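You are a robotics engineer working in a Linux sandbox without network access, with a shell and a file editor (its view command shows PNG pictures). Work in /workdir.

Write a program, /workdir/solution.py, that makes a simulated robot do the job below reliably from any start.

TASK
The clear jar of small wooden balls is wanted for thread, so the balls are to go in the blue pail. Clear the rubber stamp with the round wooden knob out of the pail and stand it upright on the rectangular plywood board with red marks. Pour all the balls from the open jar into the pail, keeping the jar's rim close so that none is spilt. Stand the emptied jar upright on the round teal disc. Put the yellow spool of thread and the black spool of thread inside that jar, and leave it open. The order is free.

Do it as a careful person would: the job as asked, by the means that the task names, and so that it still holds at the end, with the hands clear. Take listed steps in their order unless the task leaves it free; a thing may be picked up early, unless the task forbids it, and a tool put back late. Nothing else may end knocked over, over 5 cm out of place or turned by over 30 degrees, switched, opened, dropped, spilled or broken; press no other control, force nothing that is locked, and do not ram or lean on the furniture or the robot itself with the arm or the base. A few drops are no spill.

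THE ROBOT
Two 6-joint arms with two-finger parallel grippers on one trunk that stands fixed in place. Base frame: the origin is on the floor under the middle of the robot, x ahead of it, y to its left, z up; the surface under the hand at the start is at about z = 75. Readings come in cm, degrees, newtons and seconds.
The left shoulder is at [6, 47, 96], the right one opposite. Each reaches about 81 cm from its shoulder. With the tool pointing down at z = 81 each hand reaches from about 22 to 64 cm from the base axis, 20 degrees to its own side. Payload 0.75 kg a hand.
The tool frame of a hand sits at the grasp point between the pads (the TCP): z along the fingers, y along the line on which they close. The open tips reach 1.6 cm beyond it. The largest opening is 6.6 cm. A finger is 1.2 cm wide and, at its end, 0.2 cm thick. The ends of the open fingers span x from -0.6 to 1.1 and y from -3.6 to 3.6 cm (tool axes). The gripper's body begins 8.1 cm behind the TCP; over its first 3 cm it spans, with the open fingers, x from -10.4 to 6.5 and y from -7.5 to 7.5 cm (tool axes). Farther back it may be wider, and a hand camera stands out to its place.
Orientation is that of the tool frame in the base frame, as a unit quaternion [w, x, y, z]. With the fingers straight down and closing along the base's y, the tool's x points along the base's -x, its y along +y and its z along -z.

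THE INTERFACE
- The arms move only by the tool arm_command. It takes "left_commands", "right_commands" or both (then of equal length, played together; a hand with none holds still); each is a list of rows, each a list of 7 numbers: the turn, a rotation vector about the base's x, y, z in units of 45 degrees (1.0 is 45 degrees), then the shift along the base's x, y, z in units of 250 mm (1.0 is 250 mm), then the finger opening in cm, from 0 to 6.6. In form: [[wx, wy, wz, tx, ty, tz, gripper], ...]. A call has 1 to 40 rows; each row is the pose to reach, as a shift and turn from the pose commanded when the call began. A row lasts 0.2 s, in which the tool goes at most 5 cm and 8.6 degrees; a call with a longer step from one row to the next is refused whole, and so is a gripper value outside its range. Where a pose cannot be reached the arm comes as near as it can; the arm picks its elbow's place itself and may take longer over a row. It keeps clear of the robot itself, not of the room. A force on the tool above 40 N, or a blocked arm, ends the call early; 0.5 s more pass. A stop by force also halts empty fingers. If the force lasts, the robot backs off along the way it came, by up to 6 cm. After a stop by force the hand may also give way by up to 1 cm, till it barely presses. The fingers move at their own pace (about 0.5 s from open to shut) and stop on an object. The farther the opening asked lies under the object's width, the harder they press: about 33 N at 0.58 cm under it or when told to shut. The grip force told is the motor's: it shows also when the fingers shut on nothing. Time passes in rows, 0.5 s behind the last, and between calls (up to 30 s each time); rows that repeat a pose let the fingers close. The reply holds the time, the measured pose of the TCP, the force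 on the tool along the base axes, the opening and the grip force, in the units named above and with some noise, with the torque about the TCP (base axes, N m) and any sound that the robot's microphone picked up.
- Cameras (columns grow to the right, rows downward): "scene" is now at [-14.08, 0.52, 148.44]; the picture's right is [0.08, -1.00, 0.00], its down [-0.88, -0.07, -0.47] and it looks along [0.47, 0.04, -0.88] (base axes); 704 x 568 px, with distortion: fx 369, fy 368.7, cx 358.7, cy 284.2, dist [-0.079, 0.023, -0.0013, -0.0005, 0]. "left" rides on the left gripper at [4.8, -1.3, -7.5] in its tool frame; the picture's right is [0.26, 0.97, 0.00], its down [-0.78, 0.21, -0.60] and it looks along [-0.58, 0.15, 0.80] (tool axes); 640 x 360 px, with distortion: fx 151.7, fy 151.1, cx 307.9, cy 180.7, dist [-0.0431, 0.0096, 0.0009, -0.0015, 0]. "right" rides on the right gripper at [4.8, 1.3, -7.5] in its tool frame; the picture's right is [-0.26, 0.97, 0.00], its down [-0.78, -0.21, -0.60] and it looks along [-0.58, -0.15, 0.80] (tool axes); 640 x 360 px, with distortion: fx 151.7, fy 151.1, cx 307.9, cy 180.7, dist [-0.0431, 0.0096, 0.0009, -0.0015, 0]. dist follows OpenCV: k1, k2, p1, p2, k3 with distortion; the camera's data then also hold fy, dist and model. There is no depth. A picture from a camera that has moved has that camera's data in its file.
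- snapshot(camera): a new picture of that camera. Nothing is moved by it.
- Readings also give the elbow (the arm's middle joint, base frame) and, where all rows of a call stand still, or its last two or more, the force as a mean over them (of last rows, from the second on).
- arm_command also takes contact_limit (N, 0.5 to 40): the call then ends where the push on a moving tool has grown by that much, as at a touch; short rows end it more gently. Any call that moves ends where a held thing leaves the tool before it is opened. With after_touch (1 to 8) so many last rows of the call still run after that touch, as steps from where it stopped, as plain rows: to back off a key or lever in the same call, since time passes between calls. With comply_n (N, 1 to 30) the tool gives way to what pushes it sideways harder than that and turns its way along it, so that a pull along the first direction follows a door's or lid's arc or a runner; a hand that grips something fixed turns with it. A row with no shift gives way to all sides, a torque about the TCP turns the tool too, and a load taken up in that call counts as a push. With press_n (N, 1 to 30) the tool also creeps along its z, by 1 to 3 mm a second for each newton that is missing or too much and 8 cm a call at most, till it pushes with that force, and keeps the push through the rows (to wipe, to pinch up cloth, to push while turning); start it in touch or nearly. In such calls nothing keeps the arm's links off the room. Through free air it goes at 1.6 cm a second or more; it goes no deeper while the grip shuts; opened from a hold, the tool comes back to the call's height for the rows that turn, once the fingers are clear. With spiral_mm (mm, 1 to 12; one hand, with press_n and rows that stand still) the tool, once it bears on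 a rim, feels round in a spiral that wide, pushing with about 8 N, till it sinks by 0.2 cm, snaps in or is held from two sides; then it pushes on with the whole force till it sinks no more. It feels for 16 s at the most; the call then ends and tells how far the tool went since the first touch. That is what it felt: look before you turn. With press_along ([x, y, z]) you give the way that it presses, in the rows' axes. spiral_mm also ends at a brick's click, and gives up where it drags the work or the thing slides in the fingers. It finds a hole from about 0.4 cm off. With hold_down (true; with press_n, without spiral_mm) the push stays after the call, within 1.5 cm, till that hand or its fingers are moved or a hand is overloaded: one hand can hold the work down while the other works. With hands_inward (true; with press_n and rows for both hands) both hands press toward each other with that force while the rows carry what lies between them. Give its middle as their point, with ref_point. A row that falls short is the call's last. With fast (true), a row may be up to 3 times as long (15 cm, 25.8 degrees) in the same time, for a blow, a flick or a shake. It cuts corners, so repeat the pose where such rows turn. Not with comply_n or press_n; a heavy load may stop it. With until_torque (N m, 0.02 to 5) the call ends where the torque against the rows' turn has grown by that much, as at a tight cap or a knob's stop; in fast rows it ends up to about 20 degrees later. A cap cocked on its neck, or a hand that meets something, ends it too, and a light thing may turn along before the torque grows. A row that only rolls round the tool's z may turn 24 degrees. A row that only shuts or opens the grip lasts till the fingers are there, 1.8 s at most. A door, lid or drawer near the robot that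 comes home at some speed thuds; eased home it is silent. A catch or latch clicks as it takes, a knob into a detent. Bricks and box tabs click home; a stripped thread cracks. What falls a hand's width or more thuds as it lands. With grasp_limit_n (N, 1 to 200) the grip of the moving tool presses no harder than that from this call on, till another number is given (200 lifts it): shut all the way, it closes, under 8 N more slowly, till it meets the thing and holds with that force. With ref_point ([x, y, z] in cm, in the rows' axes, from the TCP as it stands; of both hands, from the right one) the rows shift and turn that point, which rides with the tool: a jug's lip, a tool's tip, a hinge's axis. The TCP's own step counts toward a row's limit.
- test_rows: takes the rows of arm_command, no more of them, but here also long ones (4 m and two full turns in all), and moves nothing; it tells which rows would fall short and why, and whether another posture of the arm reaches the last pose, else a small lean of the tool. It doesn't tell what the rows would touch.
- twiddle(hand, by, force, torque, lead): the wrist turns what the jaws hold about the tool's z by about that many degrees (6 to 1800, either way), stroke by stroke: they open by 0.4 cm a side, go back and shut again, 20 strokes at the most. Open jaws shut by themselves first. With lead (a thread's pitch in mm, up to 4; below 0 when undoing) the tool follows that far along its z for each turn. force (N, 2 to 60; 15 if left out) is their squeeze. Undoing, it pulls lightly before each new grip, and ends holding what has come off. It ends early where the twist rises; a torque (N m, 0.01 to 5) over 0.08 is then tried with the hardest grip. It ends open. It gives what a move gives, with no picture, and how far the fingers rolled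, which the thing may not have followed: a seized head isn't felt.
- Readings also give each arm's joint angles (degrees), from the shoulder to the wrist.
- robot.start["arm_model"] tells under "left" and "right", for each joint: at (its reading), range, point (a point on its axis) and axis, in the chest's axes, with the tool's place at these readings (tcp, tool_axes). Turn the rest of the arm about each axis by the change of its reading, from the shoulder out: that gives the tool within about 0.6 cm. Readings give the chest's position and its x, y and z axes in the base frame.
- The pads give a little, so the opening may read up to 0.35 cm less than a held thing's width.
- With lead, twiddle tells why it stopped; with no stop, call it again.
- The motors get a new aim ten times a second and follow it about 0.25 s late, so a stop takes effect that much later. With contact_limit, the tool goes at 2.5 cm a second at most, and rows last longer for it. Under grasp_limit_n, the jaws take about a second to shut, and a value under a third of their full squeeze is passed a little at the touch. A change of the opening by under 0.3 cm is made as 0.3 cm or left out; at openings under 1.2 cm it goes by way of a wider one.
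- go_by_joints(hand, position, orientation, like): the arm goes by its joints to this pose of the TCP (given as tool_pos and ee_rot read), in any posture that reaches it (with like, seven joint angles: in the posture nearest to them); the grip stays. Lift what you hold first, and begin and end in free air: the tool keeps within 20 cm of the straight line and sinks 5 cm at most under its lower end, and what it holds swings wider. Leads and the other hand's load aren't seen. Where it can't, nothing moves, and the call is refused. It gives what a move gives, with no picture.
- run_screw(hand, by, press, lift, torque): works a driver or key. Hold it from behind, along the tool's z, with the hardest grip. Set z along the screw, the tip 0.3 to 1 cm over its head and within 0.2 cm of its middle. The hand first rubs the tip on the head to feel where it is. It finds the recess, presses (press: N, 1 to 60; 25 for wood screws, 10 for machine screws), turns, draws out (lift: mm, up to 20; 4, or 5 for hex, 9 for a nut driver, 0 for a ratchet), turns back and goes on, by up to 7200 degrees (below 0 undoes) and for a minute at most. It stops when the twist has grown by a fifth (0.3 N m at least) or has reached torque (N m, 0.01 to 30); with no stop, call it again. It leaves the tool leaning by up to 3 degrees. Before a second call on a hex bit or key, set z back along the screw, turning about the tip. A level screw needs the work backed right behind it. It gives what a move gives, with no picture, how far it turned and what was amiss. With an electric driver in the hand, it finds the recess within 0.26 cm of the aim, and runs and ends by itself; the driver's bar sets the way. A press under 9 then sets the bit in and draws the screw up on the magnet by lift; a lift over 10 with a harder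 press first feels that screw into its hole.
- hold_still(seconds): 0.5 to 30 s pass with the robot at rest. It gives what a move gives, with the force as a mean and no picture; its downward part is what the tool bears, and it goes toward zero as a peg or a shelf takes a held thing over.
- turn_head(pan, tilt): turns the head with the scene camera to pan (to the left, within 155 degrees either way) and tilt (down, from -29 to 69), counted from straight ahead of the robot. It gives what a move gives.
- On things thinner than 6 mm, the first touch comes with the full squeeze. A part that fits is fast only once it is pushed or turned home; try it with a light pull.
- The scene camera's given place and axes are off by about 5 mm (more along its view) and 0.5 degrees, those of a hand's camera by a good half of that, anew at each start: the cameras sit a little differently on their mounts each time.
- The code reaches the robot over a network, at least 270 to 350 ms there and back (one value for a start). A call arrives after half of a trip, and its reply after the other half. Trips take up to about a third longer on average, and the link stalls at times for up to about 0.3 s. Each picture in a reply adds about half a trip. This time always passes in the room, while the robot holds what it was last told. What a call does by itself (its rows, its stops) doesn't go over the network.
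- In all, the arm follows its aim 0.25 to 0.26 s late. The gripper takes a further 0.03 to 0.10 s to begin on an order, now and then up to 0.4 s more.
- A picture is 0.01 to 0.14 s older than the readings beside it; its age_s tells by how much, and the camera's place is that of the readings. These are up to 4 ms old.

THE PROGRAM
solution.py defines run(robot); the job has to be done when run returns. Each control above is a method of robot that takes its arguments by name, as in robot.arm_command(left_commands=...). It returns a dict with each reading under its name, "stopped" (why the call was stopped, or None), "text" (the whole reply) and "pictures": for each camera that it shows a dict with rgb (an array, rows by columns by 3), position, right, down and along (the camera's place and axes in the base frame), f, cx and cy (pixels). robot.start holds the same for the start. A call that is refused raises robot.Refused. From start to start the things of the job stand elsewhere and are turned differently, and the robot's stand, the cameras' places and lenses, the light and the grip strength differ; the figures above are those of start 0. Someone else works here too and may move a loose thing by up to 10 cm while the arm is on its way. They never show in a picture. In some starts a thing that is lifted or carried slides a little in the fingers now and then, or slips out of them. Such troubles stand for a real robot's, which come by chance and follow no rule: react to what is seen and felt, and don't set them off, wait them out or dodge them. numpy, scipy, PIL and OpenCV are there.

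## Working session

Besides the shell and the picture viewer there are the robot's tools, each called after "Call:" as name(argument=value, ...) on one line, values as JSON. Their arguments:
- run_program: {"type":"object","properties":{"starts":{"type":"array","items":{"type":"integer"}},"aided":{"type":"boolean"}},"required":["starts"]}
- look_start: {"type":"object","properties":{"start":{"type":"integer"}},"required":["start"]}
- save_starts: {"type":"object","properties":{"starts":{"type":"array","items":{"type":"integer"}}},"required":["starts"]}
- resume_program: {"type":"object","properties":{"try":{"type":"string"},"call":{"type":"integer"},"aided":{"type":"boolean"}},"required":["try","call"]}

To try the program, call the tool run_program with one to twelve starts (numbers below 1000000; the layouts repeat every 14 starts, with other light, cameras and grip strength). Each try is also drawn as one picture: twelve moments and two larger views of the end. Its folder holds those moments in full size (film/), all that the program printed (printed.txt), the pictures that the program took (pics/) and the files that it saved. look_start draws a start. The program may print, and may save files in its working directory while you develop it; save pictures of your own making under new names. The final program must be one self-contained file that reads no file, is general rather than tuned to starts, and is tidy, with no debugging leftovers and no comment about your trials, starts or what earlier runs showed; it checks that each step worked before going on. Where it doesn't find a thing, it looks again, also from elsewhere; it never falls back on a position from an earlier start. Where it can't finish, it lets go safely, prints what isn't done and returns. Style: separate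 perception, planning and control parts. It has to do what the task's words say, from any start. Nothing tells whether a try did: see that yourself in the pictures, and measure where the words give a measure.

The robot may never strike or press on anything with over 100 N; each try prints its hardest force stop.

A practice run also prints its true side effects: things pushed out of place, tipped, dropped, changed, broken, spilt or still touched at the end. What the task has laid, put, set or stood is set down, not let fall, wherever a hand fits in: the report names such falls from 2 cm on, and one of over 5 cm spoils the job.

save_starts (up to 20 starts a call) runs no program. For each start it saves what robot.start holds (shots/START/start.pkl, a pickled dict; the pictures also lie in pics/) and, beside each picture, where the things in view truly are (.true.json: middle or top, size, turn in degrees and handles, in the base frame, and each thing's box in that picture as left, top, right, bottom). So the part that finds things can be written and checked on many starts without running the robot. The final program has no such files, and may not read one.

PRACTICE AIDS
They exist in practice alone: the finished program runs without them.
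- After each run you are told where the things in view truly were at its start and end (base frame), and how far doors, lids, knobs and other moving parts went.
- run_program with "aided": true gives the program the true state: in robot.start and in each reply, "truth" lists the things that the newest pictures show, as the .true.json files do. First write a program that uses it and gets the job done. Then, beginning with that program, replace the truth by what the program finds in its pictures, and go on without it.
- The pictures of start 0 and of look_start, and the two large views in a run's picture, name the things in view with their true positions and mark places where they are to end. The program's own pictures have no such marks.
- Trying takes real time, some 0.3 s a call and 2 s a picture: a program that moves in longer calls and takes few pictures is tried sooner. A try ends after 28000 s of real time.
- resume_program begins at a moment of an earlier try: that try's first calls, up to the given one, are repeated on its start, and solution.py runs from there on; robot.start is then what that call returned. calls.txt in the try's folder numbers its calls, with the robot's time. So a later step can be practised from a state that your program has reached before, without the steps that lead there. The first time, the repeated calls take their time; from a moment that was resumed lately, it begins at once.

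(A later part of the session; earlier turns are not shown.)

View /tmp/m.png

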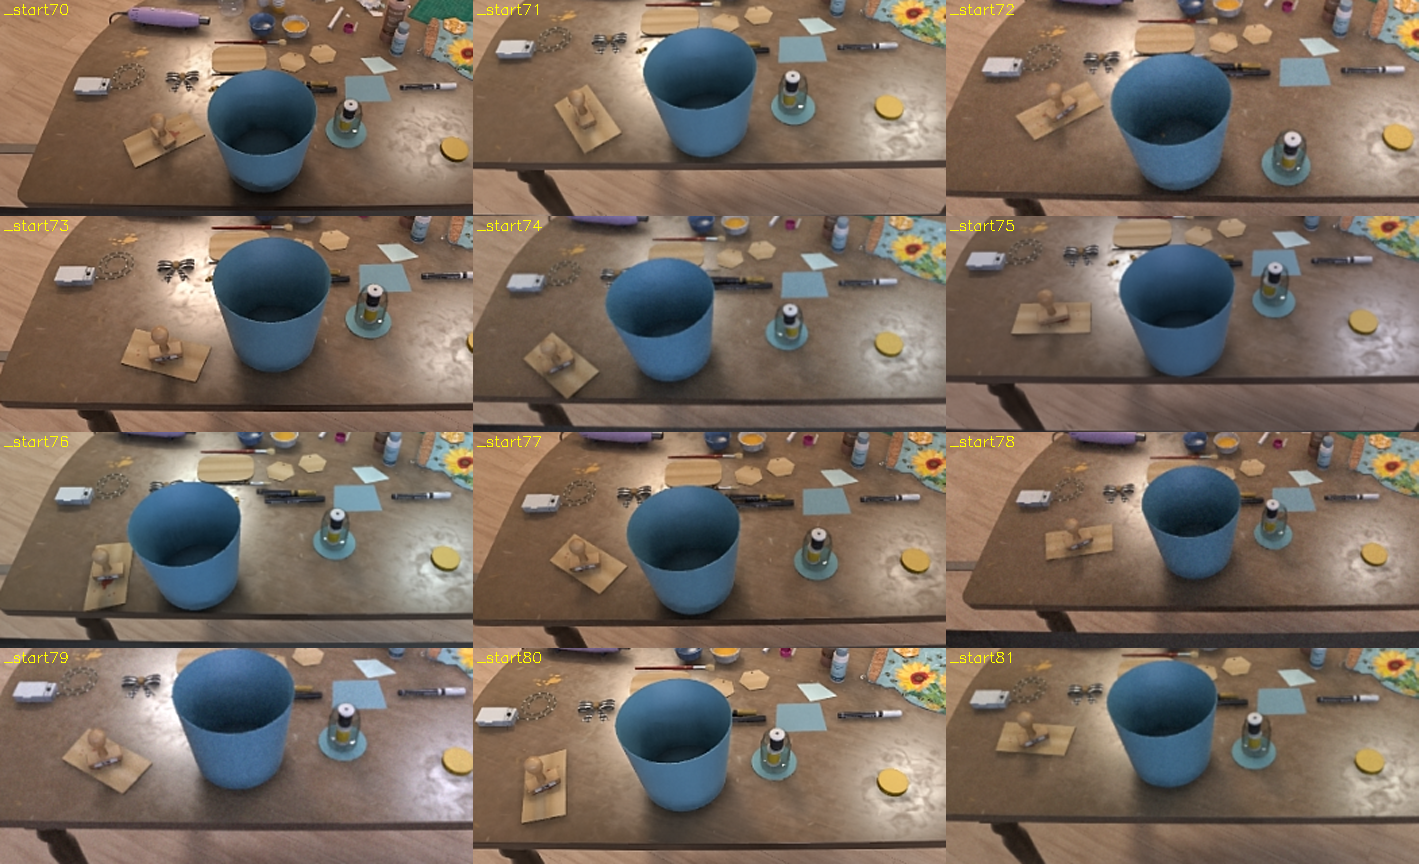

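Call:
run_program(starts=[82,83,84,85,86,87,88,89,90,91,92,93])

```text
start 82: the program ran to its end; ended at 285 s after 157 calls; force stops 0; side effects: none; picture: runs/026_start82/film.png
truly, at the start (base frame, cm): price stamp middle [39.7, 5.1, 79.3], turned 38.0 degrees; plywood offcut middle [34.9, 28.7, 75.3], turned -35.0 degrees; craft ball jar middle [49.2, -35.2, 79.0], turned -94.0 degrees; slop pail middle [39.7, 5.1, 83.5], turned 38.0 degrees; teal wooden round middle [47.6, -19.0, 75.2], turned -91.0 degrees; thread spool middle [38.8, -12.9, 77.1], turned 142.0 degrees; thread spool middle [34.6, -25.1, 77.1], turned -60.0 degrees
truly, at the end (base frame, cm): price stamp middle [34.6, 28.2, 79.5], turned 56.0 degrees; plywood offcut middle [34.9, 28.7, 75.3], turned -35.0 degrees; craft ball jar middle [47.7, -18.4, 79.5], turned -51.0 degrees; slop pail middle [39.7, 5.1, 83.5], turned 38.0 degrees; teal wooden round middle [47.6, -19.0, 75.3], turned -91.0 degrees; thread spool middle [47.9, -18.1, 78.0], turned 145.0 degrees; thread spool middle [47.7, -18.3, 82.3], turned -63.0 degrees; craft ball jar lid middle [40.0, -38.0, 75.6], turned -90.0 degrees; battery box lid middle [57.3, 45.5, 76.9], turned to -0.0 degrees (shut 0.0, open 150.0); fairy light battery box middle [57.5, 44.7, 75.9], turned -90.0 degrees
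truly, parts that move: battery box lid turns from 0 (shut) to 150 (open) degrees: -0 at the start, -0 to -0 on the way, -0 at the end; decoupage glue bottle flip lid turns from 0 (shut) to 165 (open) degrees: -0 at the start, -0 to -0 on the way, -0 at the end; brown paint bottle flip lid turns from 0 (shut) to 165 (open) degrees: -0 at the start, -0 to -0 on the way, -0 at the end
The job is done.

start 83: the program ran to its end; ended at 272 s after 149 calls; force stops 0; side effects: none; picture: runs/026_start83/film.png
truly, at the start (base frame, cm): price stamp middle [32.6, 2.5, 79.3], turned 99.0 degrees; plywood offcut middle [40.6, 24.0, 75.3], turned 55.0 degrees; craft ball jar middle [45.4, -39.3, 79.0], turned -83.0 degrees; slop pail middle [32.6, 2.5, 83.5], turned 99.0 degrees; teal wooden round middle [42.2, -22.9, 75.2], turned 24.0 degrees; thread spool middle [29.4, -17.2, 77.1], turned 34.0 degrees; thread spool middle [28.8, -31.9, 77.1], turned 11.0 degrees; craft ball jar lid middle [35.0, -38.0, 75.6], turned -90.0 degrees
truly, at the end (base frame, cm): price stamp middle [40.4, 23.9, 79.5], turned 123.0 degrees; plywood offcut middle [40.5, 24.2, 75.3], turned 55.0 degrees; craft ball jar middle [42.1, -22.9, 79.5], turned -76.0 degrees; slop pail middle [32.6, 2.6, 83.5], turned 99.0 degrees; teal wooden round middle [42.2, -22.9, 75.3], turned 24.0 degrees; thread spool middle [42.2, -22.9, 78.0], turned 36.0 degrees; thread spool middle [42.2, -23.0, 82.3], turned 13.0 degrees; craft ball jar lid middle [35.0, -38.0, 75.6], turned -90.0 degrees; battery box lid middle [52.3, 45.5, 76.9], turned to -0.0 degrees (shut 0.0, open 150.0); fairy light switch middle [52.2, 41.6, 77.0], slid to 0.0 (shut 0.0, open 0.6); fairy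 light battery box middle [52.5, 44.7, 75.9], turned -90.0 degrees; white marker cap middle [53.2, -41.3, 75.8], turned 2.0 degrees; white paint marker middle [53.0, -35.9, 75.7], turned 2.0 degrees
truly, parts that move: battery box lid turns from 0 (shut) to 150 (open) degrees: -0 at the start, -0 to -0 on the way, -0 at the end; fairy light switch slides from 0 (shut) to 6 (open) mm: 0 at the start, 0 to 0 on the way, 0 at the end; decoupage glue bottle flip lid turns from 0 (shut) to 165 (open) degrees: -0 at the start, -0 to -0 on the way, -0 at the end; brown paint bottle flip lid turns from 0 (shut) to 165 (open) degrees: -0 at the start, -0 to -0 on the way, -0 at the end
The job is done.

start 84: the program ran to its end; ended at 291 s after 161 calls; force stops 0; side effects: none; picture: runs/026_start84/film.png
truly, at the start (base frame, cm): price stamp middle [33.3, 2.9, 79.3], turned 14.0 degrees; plywood offcut middle [38.2, 24.9, 75.3], turned -58.0 degrees; craft ball jar middle [44.6, -37.4, 79.0], turned 88.0 degrees; slop pail middle [33.3, 2.9, 83.5], turned 14.0 degrees; teal wooden round middle [40.1, -15.0, 75.2], turned 83.0 degrees; thread spool middle [29.7, -14.0, 77.1], turned 68.0 degrees; thread spool middle [37.5, -30.6, 77.1], turned -92.0 degrees; craft ball jar lid middle [35.0, -38.0, 75.6], turned -90.0 degrees
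truly, at the end (base frame, cm): price stamp middle [37.5, 24.7, 79.5], turned 39.0 degrees; plywood offcut middle [38.2, 24.9, 75.3], turned -58.0 degrees; craft ball jar middle [39.8, -15.3, 79.5], turned 114.0 degrees; slop pail middle [33.1, 3.0, 83.5], turned 14.0 degrees; teal wooden round middle [40.1, -15.0, 75.3], turned 83.0 degrees; thread spool middle [39.6, -15.5, 78.4], turned 64.0 degrees; thread spool middle [40.2, -14.6, 82.6], turned -67.0 degrees; craft ball jar lid middle [35.0, -38.0, 75.6], turned -90.0 degrees; battery box lid middle [52.3, 45.5, 76.9], turned to -0.0 degrees (shut 0.0, open 150.0); fairy light switch middle [52.2, 41.6, 77.0], slid to 0.0 (shut 0.0, open 0.6); fairy light battery box middle [52.5, 44.7, 75.9], turned -90.0 degrees; white marker cap middle [53.2, -41.3, 75.8], turned 2.0 degrees; white paint marker middle [53.0, -35.9, 75.7], turned 2.0 degrees
truly, parts that move: battery box lid turns from 0 (shut) to 150 (open) degrees: -0 at the start, -0 to -0 on the way, -0 at the end; fairy light switch slides from 0 (shut) to 6 (open) mm: 0 at the start, 0 to 0 on the way, 0 at the end; decoupage glue bottle flip lid turns from 0 (shut) to 165 (open) degrees: -0 at the start, -0 to -0 on the way, -0 at the end; brown paint bottle flip lid turns from 0 (shut) to 165 (open) degrees: -0 at the start, -0 to -0 on the way, -0 at the end
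The job is done.

start 85: the program ran to its end; ended at 284 s after 150 calls; force stops 0; side effects: none; picture: runs/026_start85/film.png
truly, at the start (base frame, cm): price stamp middle [41.7, 8.9, 79.3], turned 4.0 degrees; plywood offcut middle [43.2, 33.9, 75.3], turned 38.0 degrees; craft ball jar middle [54.5, -20.1, 79.0], turned -83.0 degrees; slop pail middle [41.7, 8.9, 83.5], turned 4.0 degrees; teal wooden round middle [45.5, -8.3, 75.2], turned -1.0 degrees; thread spool middle [37.4, -8.0, 77.1], turned -150.0 degrees; thread spool middle [41.5, -21.0, 77.1], turned 27.0 degrees
truly, at the end (base frame, cm): price stamp middle [43.1, 33.5, 79.5], turned 31.0 degrees; plywood offcut middle [43.4, 33.8, 75.3], turned 38.0 degrees; craft ball jar middle [45.8, -8.4, 79.5], turned -42.0 degrees; slop pail middle [41.6, 9.1, 83.5], turned 4.0 degrees; teal wooden round middle [45.5, -8.3, 75.3], turned -1.0 degrees; thread spool middle [46.2, -8.3, 78.0], turned -128.0 degrees; thread spool middle [46.2, -8.2, 82.3], turned 34.0 degrees; craft ball jar lid middle [45.0, -28.0, 75.6], turned -90.0 degrees
truly, parts that move: battery box lid turns from 0 (shut) to 150 (open) degrees: -0 at the start, -0 to -0 on the way, -0 at the end; decoupage glue bottle flip lid turns from 0 (shut) to 165 (open) degrees: -0 at the start, -0 to -0 on the way, -0 at the end
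The job is done.

start 86: the program ran to its end; ended at 267 s after 147 calls; force stops 0; side effects: none; picture: runs/026_start86/film.png
truly, at the start (base frame, cm): price stamp middle [36.5, 9.1, 79.3], turned -74.0 degrees; plywood offcut middle [45.9, 34.3, 75.3], turned 127.0 degrees; craft ball jar middle [48.3, -33.0, 79.0], turned -158.0 degrees; slop pail middle [36.5, 9.1, 83.5], turned -74.0 degrees; teal wooden round middle [33.9, -10.7, 75.2], turned 93.0 degrees; thread spool middle [37.8, -22.3, 77.1], turned 25.0 degrees; thread spool middle [49.8, -24.1, 77.1], turned 43.0 degrees; craft ball jar lid middle [40.0, -33.0, 75.6], turned -90.0 degrees
truly, at the end (base frame, cm): price stamp middle [45.7, 33.7, 79.5], turned -42.0 degrees; plywood offcut middle [45.6, 34.4, 75.3], turned 127.0 degrees; craft ball jar middle [34.0, -10.7, 79.5], turned -105.0 degrees; slop pail middle [36.5, 9.1, 83.5], turned -74.0 degrees; teal wooden round middle [33.9, -10.7, 75.3], turned 93.0 degrees; thread spool middle [33.7, -10.7, 78.0], turned 40.0 degrees; thread spool middle [33.9, -10.7, 82.3], turned 38.0 degrees; craft ball jar lid middle [40.0, -33.0, 75.6], turned -90.0 degrees; fairy light switch middle [57.2, 46.6, 77.0], slid to 0.0 (shut 0.0, open 0.6); battery box lid middle [57.3, 50.5, 76.9], turned to -0.0 degrees (shut 0.0, open 150.0)
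truly, parts that move: battery box lid turns from 0 (shut) to 150 (open) degrees: -0 at the start, -0 to -0 on the way, -0 at the end; fairy light switch slides from 0 (shut) to 6 (open) mm: 0 at the start, 0 to 0 on the way, 0 at the end; decoupage glue bottle flip lid turns from 0 (shut) to 165 (open) degrees: -0 at the start, -0 to -0 on the way, -0 at the end; brown paint bottle flip lid turns from 0 (shut) to 165 (open) degrees: -0 at the start, -0 to -0 on the way, -0 at the end
The job is done.

start 87: the program ran to its end; ended at 267 s after 148 calls; force stops 0; side effects: none; picture: runs/026_start87/film.png
truly, at the start (base frame, cm): price stamp middle [42.0, 2.0, 79.3], turned -90.0 degrees; plywood offcut middle [37.7, 22.4, 75.3], turned 75.0 degrees; craft ball jar middle [46.7, -28.1, 79.0], turned 77.0 degrees; slop pail middle [42.0, 2.0, 83.5], turned -90.0 degrees; teal wooden round middle [46.0, -16.7, 75.2], turned -176.0 degrees; thread spool middle [29.4, -18.0, 77.1], turned 17.0 degrees; thread spool middle [33.5, -32.8, 77.1], turned 171.0 degrees
truly, at the end (base frame, cm): price stamp middle [37.4, 21.7, 79.5], turned -78.0 degrees; plywood offcut middle [37.8, 22.2, 75.3], turned 75.0 degrees; craft ball jar middle [46.2, -16.6, 79.5], turned 93.0 degrees; slop pail middle [41.9, 2.0, 83.5], turned -90.0 degrees; teal wooden round middle [46.0, -16.7, 75.3], turned -176.0 degrees; thread spool middle [46.2, -16.6, 78.0], turned 22.0 degrees; thread spool middle [46.0, -16.6, 82.3], turned -168.0 degrees; craft ball jar lid middle [40.0, -38.0, 75.6], turned -90.0 degrees; battery box lid middle [57.3, 45.5, 76.9], turned to -0.0 degrees (shut 0.0, open 150.0); fairy light switch middle [57.2, 41.6, 77.0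], slid to 0.0 (shut 0.0, open 0.6); fairy light battery box middle [57.5, 44.7, 75.9], turned -90.0 degrees
truly, parts that move: battery box lid turns from 0 (shut) to 150 (open) degrees: -0 at the start, -0 to -0 on the way, -0 at the end; fairy light switch slides from 0 (shut) to 6 (open) mm: 0 at the start, 0 to 0 on the way, 0 at the end; decoupage glue bottle flip lid turns from 0 (shut) to 165 (open) degrees: -0 at the start, -0 to -0 on the way, -0 at the end; brown paint bottle flip lid turns from 0 (shut) to 165 (open) degrees: -0 at the start, -0 to -0 on the way, -0 at the end
The job is done.

start 88: the program ran to its end; ended at 299 s after 153 calls; force stops 0; side effects: none; picture: runs/026_start88/film.png
truly, at the start (base frame, cm): price stamp middle [39.2, 17.2, 79.3], turned -85.0 degrees; plywood offcut middle [35.0, 40.4, 75.3], turned 52.0 degrees; craft ball jar middle [48.4, -17.0, 79.0], turned 175.0 degrees; slop pail middle [39.2, 17.2, 83.5], turned -85.0 degrees; teal wooden round middle [43.2, -6.6, 75.2], turned 88.0 degrees; thread spool middle [30.9, -10.1, 77.1], turned -15.0 degrees; thread spool middle [40.8, -18.5, 77.1], turned 53.0 degrees
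truly, at the end (base frame, cm): price stamp middle [35.0, 40.6, 79.5], turned -69.0 degrees; plywood offcut middle [34.8, 40.5, 75.3], turned 52.0 degrees; craft ball jar middle [42.6, -6.7, 79.5], turned 78.0 degrees; slop pail middle [39.2, 17.3, 83.5], turned -85.0 degrees; teal wooden round middle [43.2, -6.6, 75.3], turned 88.0 degrees; thread spool middle [42.9, -6.6, 78.0], turned -21.0 degrees; thread spool middle [42.9, -6.6, 82.3], turned 61.0 degrees; craft ball jar lid middle [40.0, -28.0, 75.6], turned -90.0 degrees; battery box lid middle [57.3, 55.5, 76.9], turned to -0.0 degrees (shut 0.0, open 150.0)
truly, parts that move: battery box lid turns from 0 (shut) to 150 (open) degrees: -0 at the start, -0 to -0 on the way, -0 at the end; decoupage glue bottle flip lid turns from 0 (shut) to 165 (open) degrees: -0 at the start, -0 to -0 on the way, -0 at the end; brown paint bottle flip lid turns from 0 (shut) to 165 (open) degrees: -0 at the start, -0 to -0 on the way, -0 at the end
Setback: the yellow spool is no longer where it was.
The job is done.

start 89: the program ran to its end; ended at 310 s after 168 calls; force stops 0; side effects: none; picture: runs/026_start89/film.png
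truly, at the start (base frame, cm): price stamp middle [40.6, 7.9, 79.3], turned 88.0 degrees; plywood offcut middle [46.5, 35.1, 75.3], turned -88.0 degrees; craft ball jar middle [54.6, -21.9, 79.0], turned -44.0 degrees; slop pail middle [40.6, 7.9, 83.5], turned 88.0 degrees; teal wooden round middle [50.9, -10.2, 75.2], turned -27.0 degrees; thread spool middle [39.8, -6.6, 77.1], turned -150.0 degrees; thread spool middle [35.3, -17.9, 77.1], turned 76.0 degrees
truly, at the end (base frame, cm): price stamp middle [46.1, 34.9, 79.5], turned 121.0 degrees; plywood offcut middle [46.6, 35.1, 75.3], turned -88.0 degrees; craft ball jar middle [50.9, -10.5, 79.5], turned 26.0 degrees; slop pail middle [40.5, 8.0, 83.5], turned 88.0 degrees; teal wooden round middle [50.9, -10.2, 75.3], turned -27.0 degrees; thread spool middle [51.1, -10.6, 78.0], turned -145.0 degrees; thread spool middle [50.9, -10.4, 82.3], turned 70.0 degrees; craft ball jar lid middle [45.0, -28.0, 75.6], turned -90.0 degrees
truly, parts that move: battery box lid turns from 0 (shut) to 150 (open) degrees: -0 at the start, -0 to -0 on the way, -0 at the end; decoupage glue bottle flip lid turns from 0 (shut) to 165 (open) degrees: -0 at the start, -0 to -0 on the way, -0 at the end
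Setback: the yellow spool is no longer where it was.
The job is done.

start 90: the program ran to its end; ended at 263 s after 143 calls; force stops 0; side effects: none; picture: runs/026_start90/film.png
truly, at the start (base frame, cm): price stamp middle [36.0, 17.5, 79.3], turned -94.0 degrees; plywood offcut middle [35.7, 35.8, 75.3], turned -173.0 degrees; craft ball jar middle [49.1, -22.6, 79.0], turned -131.0 degrees; slop pail middle [36.0, 17.5, 83.5], turned -94.0 degrees; teal wooden round middle [44.4, -10.2, 75.2], turned -164.0 degrees; thread spool middle [30.4, -10.5, 77.1], turned -176.0 degrees; thread spool middle [38.3, -23.2, 77.1], turned -80.0 degrees
truly, at the end (base frame, cm): price stamp middle [36.0, 36.0, 79.5], turned -80.0 degrees; plywood offcut middle [35.6, 36.0, 75.3], turned -173.0 degrees; craft ball jar middle [44.6, -10.0, 79.5], turned -167.0 degrees; slop pail middle [36.0, 17.6, 83.5], turned -94.0 degrees; teal wooden round middle [44.4, -10.2, 75.3], turned -164.0 degrees; thread spool middle [44.6, -10.0, 78.0], turned 173.0 degrees; thread spool middle [44.7, -9.9, 82.3], turned -73.0 degrees; craft ball jar lid middle [40.0, -33.0, 75.6], turned -90.0 degrees; battery box lid middle [57.3, 50.5, 76.9], turned to -0.0 degrees (shut 0.0, open 150.0)
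truly, parts that move: battery box lid turns from 0 (shut) to 150 (open) degrees: -0 at the start, -0 to -0 on the way, -0 at the end; fairy light switch slides from 0 (shut) to 6 (open) mm: 0 at the start, 0 to 0 on the way, 0 at the end; decoupage glue bottle flip lid turns from 0 (shut) to 165 (open) degrees: -0 at the start, -0 to -0 on the way, -0 at the end; brown paint bottle flip lid turns from 0 (shut) to 165 (open) degrees: -0 at the start, -0 to -0 on the way, -0 at the end
The job is done.

start 91: the program ran to its end; ended at 310 s after 169 calls; force stops 0; side effects: none; picture: runs/026_start91/film.png
truly, at the start (base frame, cm): price stamp middle [36.5, 12.2, 79.3], turned -106.0 degrees; plywood offcut middle [41.0, 35.1, 75.3], turned 57.0 degrees; craft ball jar middle [50.2, -34.0, 79.0], turned -2.0 degrees; slop pail middle [36.5, 12.2, 83.5], turned -106.0 degrees; teal wooden round middle [40.3, -12.4, 75.2], turned -113.0 degrees; thread spool middle [29.2, -4.3, 77.1], turned -128.0 degrees; thread spool middle [33.7, -23.3, 77.1], turned -141.0 degrees; craft ball jar lid middle [40.0, -33.0, 75.6], turned -90.0 degrees
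truly, at the end (base frame, cm): price stamp middle [40.3, 35.2, 79.5], turned -78.0 degrees; plywood offcut middle [40.9, 35.2, 75.3], turned 57.0 degrees; craft ball jar middle [39.8, -12.5, 79.5], turned 7.0 degrees; slop pail middle [36.5, 12.2, 83.5], turned -106.0 degrees; teal wooden round middle [40.3, -12.4, 75.3], turned -113.0 degrees; thread spool middle [39.7, -12.7, 78.0], turned 156.0 degrees; thread spool middle [39.8, -12.4, 82.3], turned -144.0 degrees; craft ball jar lid middle [40.0, -33.0, 75.6], turned -90.0 degrees; battery box lid middle [57.3, 50.5, 76.9], turned to -0.0 degrees (shut 0.0, open 150.0); fairy light battery box middle [57.5, 49.7, 75.9], turned -90.0 degrees
truly, parts that move: battery box lid turns from 0 (shut) to 150 (open) degrees: -0 at the start, -0 to -0 on the way, -0 at the end; decoupage glue bottle flip lid turns from 0 (shut) to 165 (open) degrees: -0 at the start, -0 to -0 on the way, -0 at the end; brown paint bottle flip lid turns from 0 (shut) to 165 (open) degrees: -0 at the start, -0 to -0 on the way, -0 at the end
Setback: the black spool is no longer where it was.
The job is done.

start 92: the program ran to its end; ended at 272 s after 155 calls; force stops 0; side effects: none; picture: runs/026_start92/film.png
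truly, at the start (base frame, cm): price stamp middle [42.0, 7.0, 79.3], turned -90.0 degrees; plywood offcut middle [43.9, 35.1, 75.3], turned 100.0 degrees; craft ball jar middle [49.3, -29.3, 79.0], turned 57.0 degrees; slop pail middle [42.0, 7.0, 83.5], turned -90.0 degrees; teal wooden round middle [46.3, -10.5, 75.2], turned 165.0 degrees; thread spool middle [38.6, -24.5, 77.1], turned 2.0 degrees; thread spool middle [37.5, -7.1, 77.1], turned -54.0 degrees
truly, at the end (base frame, cm): price stamp middle [43.7, 34.5, 79.5], turned -62.0 degrees; plywood offcut middle [43.7, 35.2, 75.3], turned 100.0 degrees; craft ball jar middle [46.9, -10.5, 79.5], turned 78.0 degrees; slop pail middle [42.0, 7.1, 83.5], turned -90.0 degrees; teal wooden round middle [46.3, -10.5, 75.3], turned 165.0 degrees; thread spool middle [46.6, -9.6, 78.0], turned 4.0 degrees; thread spool middle [47.1, -9.5, 82.3], turned -81.0 degrees; craft ball jar lid middle [40.0, -33.0, 75.6], turned -90.0 degrees; battery box lid middle [57.3, 50.5, 76.9], turned to -0.0 degrees (shut 0.0, open 150.0); fairy light battery box middle [57.5, 49.7, 75.9], turned -90.0 degrees
truly, parts that move: battery box lid turns from 0 (shut) to 150 (open) degrees: -0 at the start, -0 to -0 on the way, -0 at the end; decoupage glue bottle flip lid turns from 0 (shut) to 165 (open) degrees: -0 at the start, -0 to -0 on the way, -0 at the end; brown paint bottle flip lid turns from 0 (shut) to 165 (open) degrees: -0 at the start, -0 to -0 on the way, -0 at the end
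The job is done.

start 93: the program ran to its end; ended at 279 s after 151 calls; force stops 0; side effects: none; picture: runs/026_start93/film.png
truly, at the start (base frame, cm): price stamp middle [47.0, 7.0, 79.3], turned -90.0 degrees; plywood offcut middle [45.6, 31.6, 75.3], turned 59.0 degrees; craft ball jar middle [52.6, -23.4, 79.0], turned -174.0 degrees; slop pail middle [47.0, 7.0, 83.5], turned -90.0 degrees; teal wooden round middle [49.8, -12.1, 75.2], turned -95.0 degrees; thread spool middle [37.1, -21.9, 77.1], turned 11.0 degrees; thread spool middle [39.5, -12.2, 77.1], turned -77.0 degrees
truly, at the end (base frame, cm): price stamp middle [45.4, 31.5, 79.5], turned -67.0 degrees; plywood offcut middle [45.6, 31.6, 75.3], turned 59.0 degrees; craft ball jar middle [49.7, -12.1, 79.5], turned -161.0 degrees; slop pail middle [46.9, 7.2, 83.5], turned -90.0 degrees; teal wooden round middle [49.8, -12.1, 75.3], turned -95.0 degrees; thread spool middle [49.5, -11.8, 78.0], turned 12.0 degrees; thread spool middle [49.9, -11.9, 82.3], turned -60.0 degrees; craft ball jar lid middle [45.0, -33.0, 75.6], turned -90.0 degrees
truly, parts that move: battery box lid turns from 0 (shut) to 150 (open) degrees: -0 at the start, -0 to -0 on the way, -0 at the end; decoupage glue bottle flip lid turns from 0 (shut) to 165 (open) degrees: -0 at the start, -0 to -0 on the way, -0 at the end; brown paint bottle flip lid turns from 0 (shut) to 165 (open) degrees: -0 at the start, -0 to -0 on the way, -0 at the end
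The job is done.
```

```bash
cd /workdir; md5sum solution.py; ls runs | tail -30; ls runs/026_start84 runs/026_start84/pics runs/026_start84/film; cat runs/026_start84/printed.txt; cat runs/026_start84/calls.txt | tail -80
```

```text
5e22b536bb71b82f0be798e2ba2a71c3  solution.py
024_start40
024_start43
024_start47
024_start48
024_start53
024_start64
025_start70
025_start71
025_start72
025_start73
025_start74
025_start75
025_start76
025_start77
025_start78
025_start79
025_start80
025_start81
026_start82
026_start83
026_start84
026_start85
026_start86
026_start87
026_start88
026_start89
026_start90
026_start91
026_start92
026_start93
runs/026_start84:
calls.txt
film
film.png
pics
printed.txt
solution.py

runs/026_start84/film:
00_0s.png
01_24s.png
02_47s.png
03_66s.png
04_79s.png
05_98s.png
06_127s.png
07_154s.png
08_190s.png
09_223s.png
10_274s.png
11_291s.png

runs/026_start84/pics:
000_left.json
000_left.png
000_right.json
000_right.png
000_scene.json
000_scene.png
003_scene.json
003_scene.png
006_left.json
006_left.png
010_left.json
010_left.png
013_left.json
013_left.png
021_left.json
021_left.png
022_scene.json
022_scene.png
045_scene.json
045_scene.png
048_left.json
048_left.png
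051_scene.json
051_scene.png
054_right.json
054_right.png
060_right.json
060_right.png
063_right.json
063_right.png
067_right.json
067_right.png
082_right.json
082_right.png
087_right.json
087_right.png
093_right.json
093_right.png
115_scene.json
115_scene.png
119_right.json
119_right.png
123_right.json
123_right.png
125_right.json
125_right.png
131_right.json
131_right.png
135_right.json
135_right.png
149_scene.json
149_scene.png
151_right.json
151_right.png
156_right.json
156_right.png
158_right.json
158_right.png
163_right.json
163_right.png
166_right.json
166_right.png
191_scene.json
191_scene.png
The job is done.
82 162.3 s arm_command
83 163.3 s arm_command
84 164.4 s arm_command
85 165.6 s arm_command
86 166.7 s arm_command
87 167.7 s arm_command
88 168.8 s arm_command
89 169.9 s arm_command
90 171.9 s arm_command
91 173.7 s arm_command
92 178.7 s arm_command
93 179.1 s snapshot
94 184.8 s go_by_joints
95 189.9 s arm_command
96 190.3 s snapshot
97 194.7 s arm_command
98 195.7 s arm_command
99 196.8 s arm_command
100 197.1 s snapshot
101 199.6 s arm_command
102 199.9 s snapshot
103 201.4 s arm_command
104 202.9 s arm_command
105 205.0 s arm_command
106 207.2 s arm_command
107 207.6 s snapshot
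108 210.0 s arm_command
109 211.1 s arm_command
110 211.6 s snapshot
111 213.4 s arm_command
112 214.5 s arm_command
113 215.5 s arm_command
114 216.9 s arm_command
115 218.0 s arm_command
116 219.1 s arm_command
117 220.2 s arm_command
118 221.3 s arm_command
119 223.4 s arm_command
120 224.8 s arm_command
121 230.3 s arm_command
122 231.3 s arm_command
123 231.8 s snapshot
124 238.3 s arm_command
125 238.7 s snapshot
126 242.1 s arm_command
127 243.4 s arm_command
128 244.5 s arm_command
129 244.9 s snapshot
130 247.4 s arm_command
131 247.9 s snapshot
132 249.5 s arm_command
133 251.5 s arm_command
134 253.6 s arm_command
135 256.1 s arm_command
136 256.5 s snapshot
137 259.9 s arm_command
138 260.3 s snapshot
139 262.3 s arm_command
140 263.4 s arm_command
141 264.5 s arm_command
142 265.6 s arm_command
143 266.7 s arm_command
144 267.9 s arm_command
145 269.0 s arm_command
146 270.0 s arm_command
147 271.1 s arm_command
148 272.2 s arm_command
149 273.2 s arm_command
150 274.3 s arm_command
151 275.4 s arm_command
152 276.5 s arm_command
153 277.7 s arm_command
154 278.8 s arm_command
155 279.8 s arm_command
156 280.9 s arm_command
157 282.9 s arm_command
158 284.4 s arm_command
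159 288.8 s arm_command
160 289.9 s arm_command
161 290.3 s snapshot
```

```bash
cd /workdir; cat dev/mont.py; P=runs/026_start84/pics; python dev/mont.py /tmp/m.png 1.0 2 $P/082_right.png $P/087_right.png $P/093_right.png $P/119_right.png $P/131_right.png $P/135_right.png $P/163_right.png $P/166_right.png
```

```text
import sys,cv2,numpy as np
# mont.py out scale cols file[:x0,y0,x1,y1] ...
out,sc,cols=sys.argv[1],float(sys.argv[2]),int(sys.argv[3]); ims=[]
for a in sys.argv[4:]:
    f,_,b=a.partition(':'); im=cv2.imread(f if f.endswith('.png') else f+'.png')
    if b: x0,y0,x1,y1=map(int,b.split(',')); im=im[y0:y1,x0:x1]
    im=cv2.resize(im,None,fx=sc,fy=sc,interpolation=cv2.INTER_CUBIC if sc>1 else cv2.INTER_AREA)
    cv2.putText(im,f.split('/')[-1].replace('.png',''),(3,14),0,0.5,(0,255,255),1); ims.append(im)
H=max(i.shape[0] for i in ims);W=max(i.shape[1] for i in ims); rows=-(-len(ims)//cols)
M=np.zeros((rows*H,cols*W,3),np.uint8)
for k,i in enumerate(ims): M[k//cols*H:k//cols*H+i.shape[0],k%cols*W:k%cols*W+i.shape[1]]=i
cv2.imwrite(out,M)
```

View /tmp/m.png

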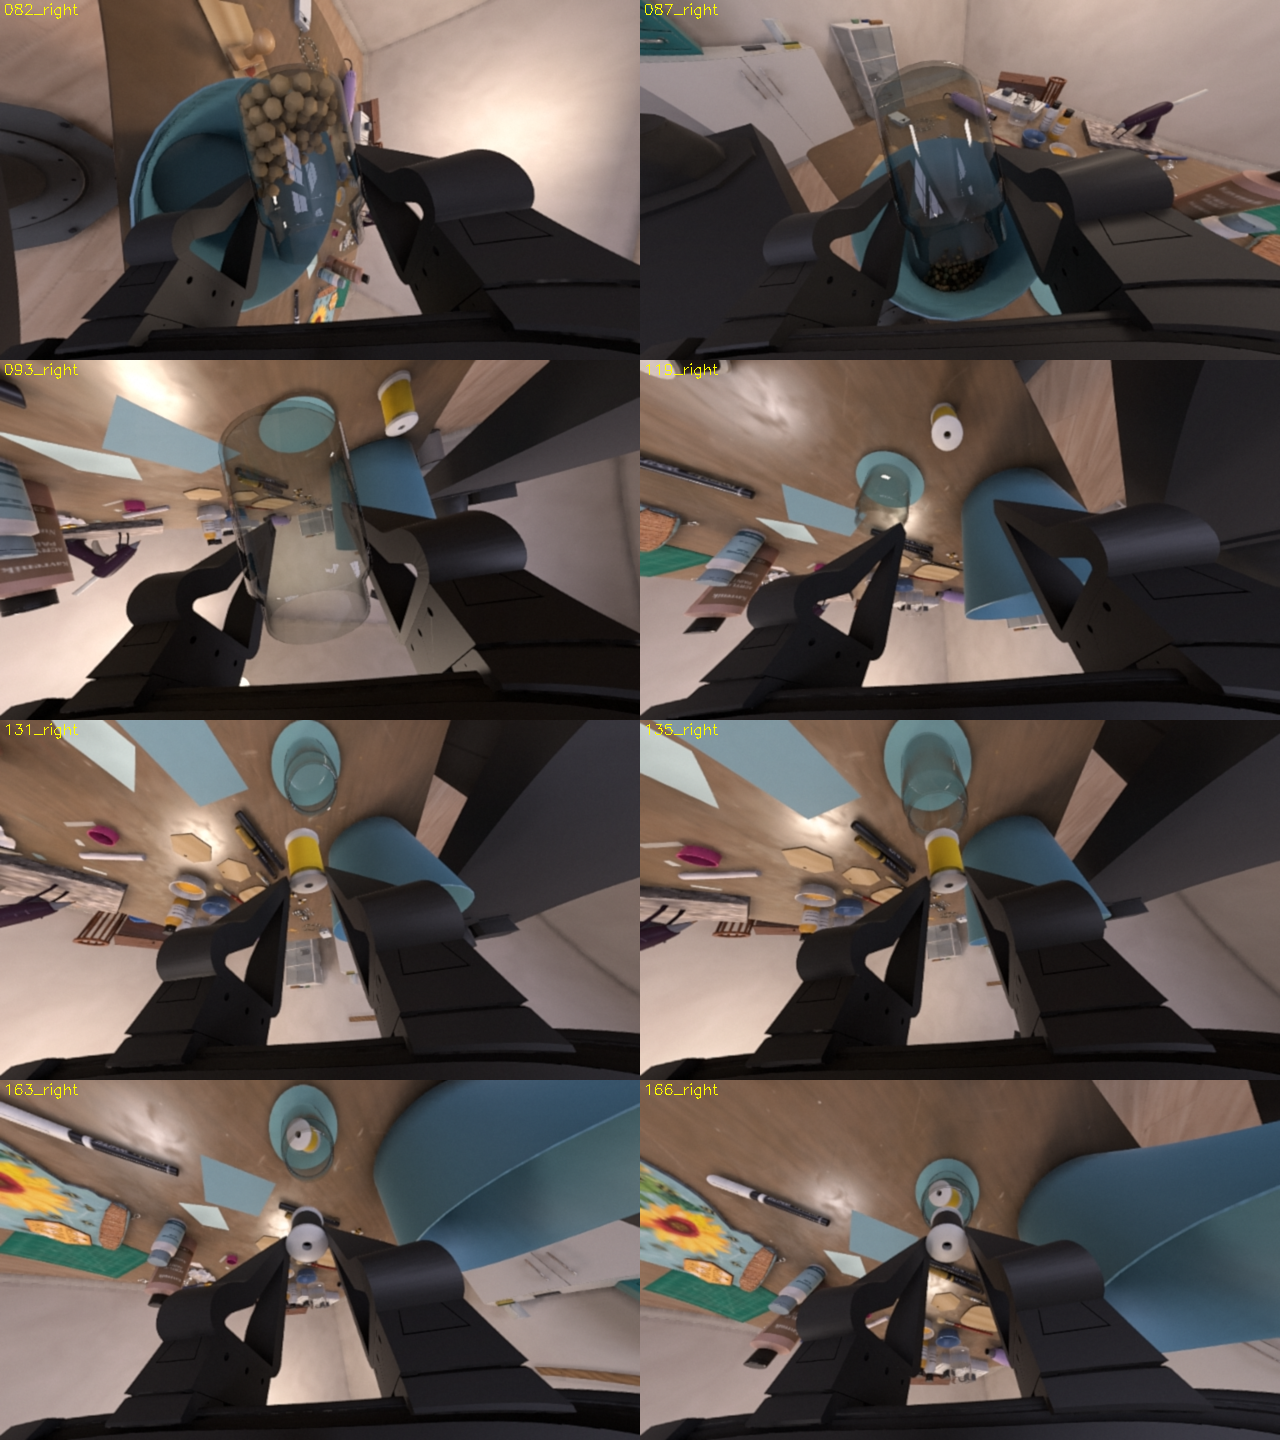

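View /workdir/runs/026_start84/film.png

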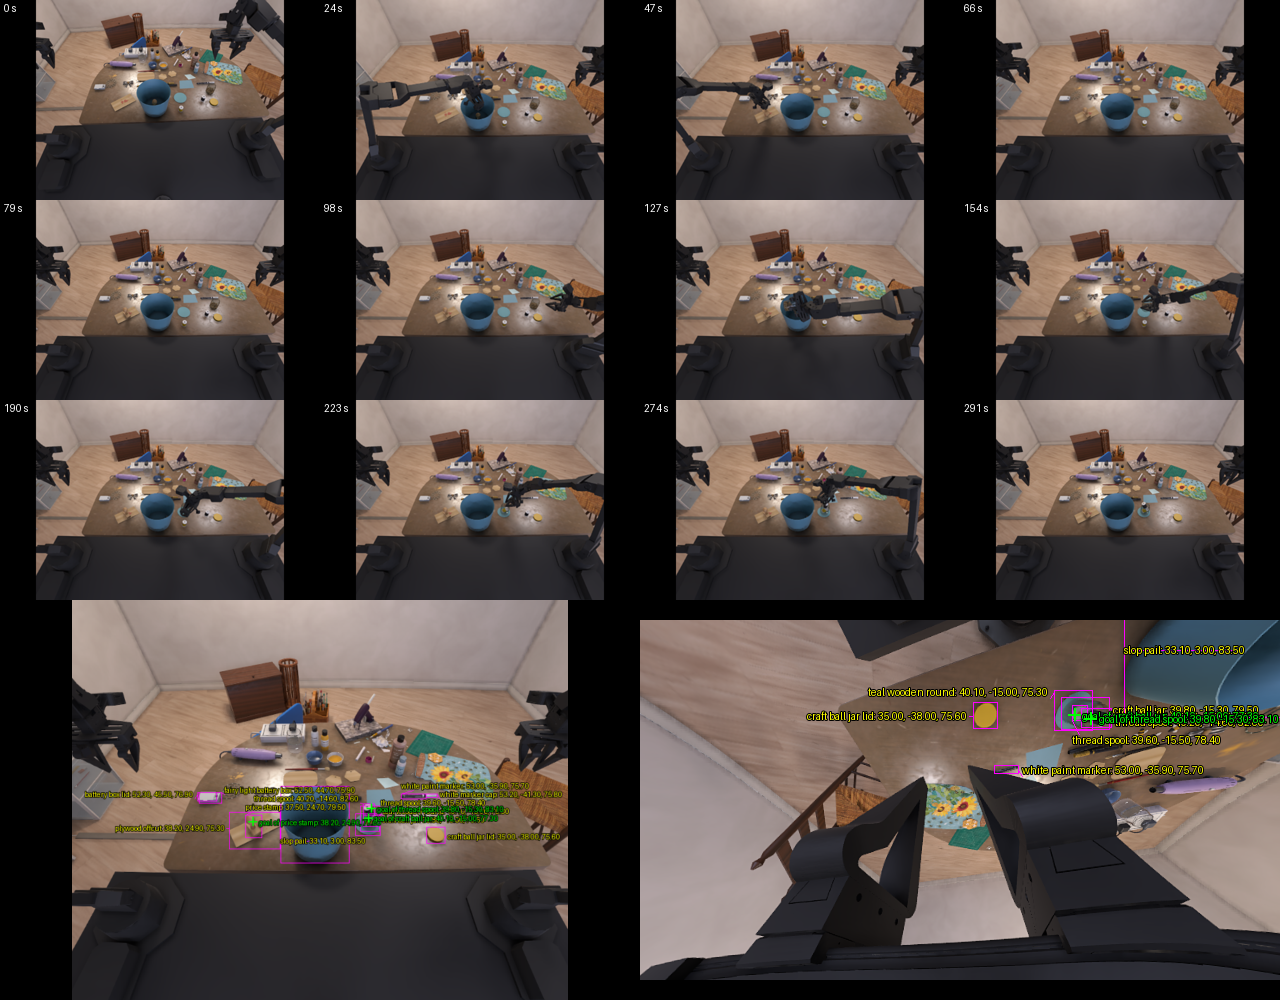

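```bash
cd /workdir; P=runs/026_start84/pics; python dev/mont.py /tmp/m2.png 4.0 3 $P/131_right.png:255,0,365,110 $P/163_right.png:250,0,360,110 $P/166_right.png:250,65,360,175; cat /tmp/w/ends.py; python /tmp/w/ends.py 026
```

```text
import sys,glob,cv2,numpy as np
tiles=[]
for path in sorted(glob.glob(f'/workdir/runs/{sys.argv[1]}_start*')):
    f=sorted(glob.glob(path+'/pics/*scene.png'))[-1]; im=cv2.imread(f)[215:375,150:500]
    im=cv2.resize(im,None,fx=1.35,fy=1.35,interpolation=cv2.INTER_CUBIC); cv2.putText(im,path[-8:],(3,14),0,.5,(0,255,255)); tiles.append(im)
while len(tiles)%3: tiles.append(tiles[0]*0)
cv2.imwrite('/tmp/m.png',np.vstack([np.hstack(tiles[i:i+3]) for i in range(0,len(tiles),3)]))
```

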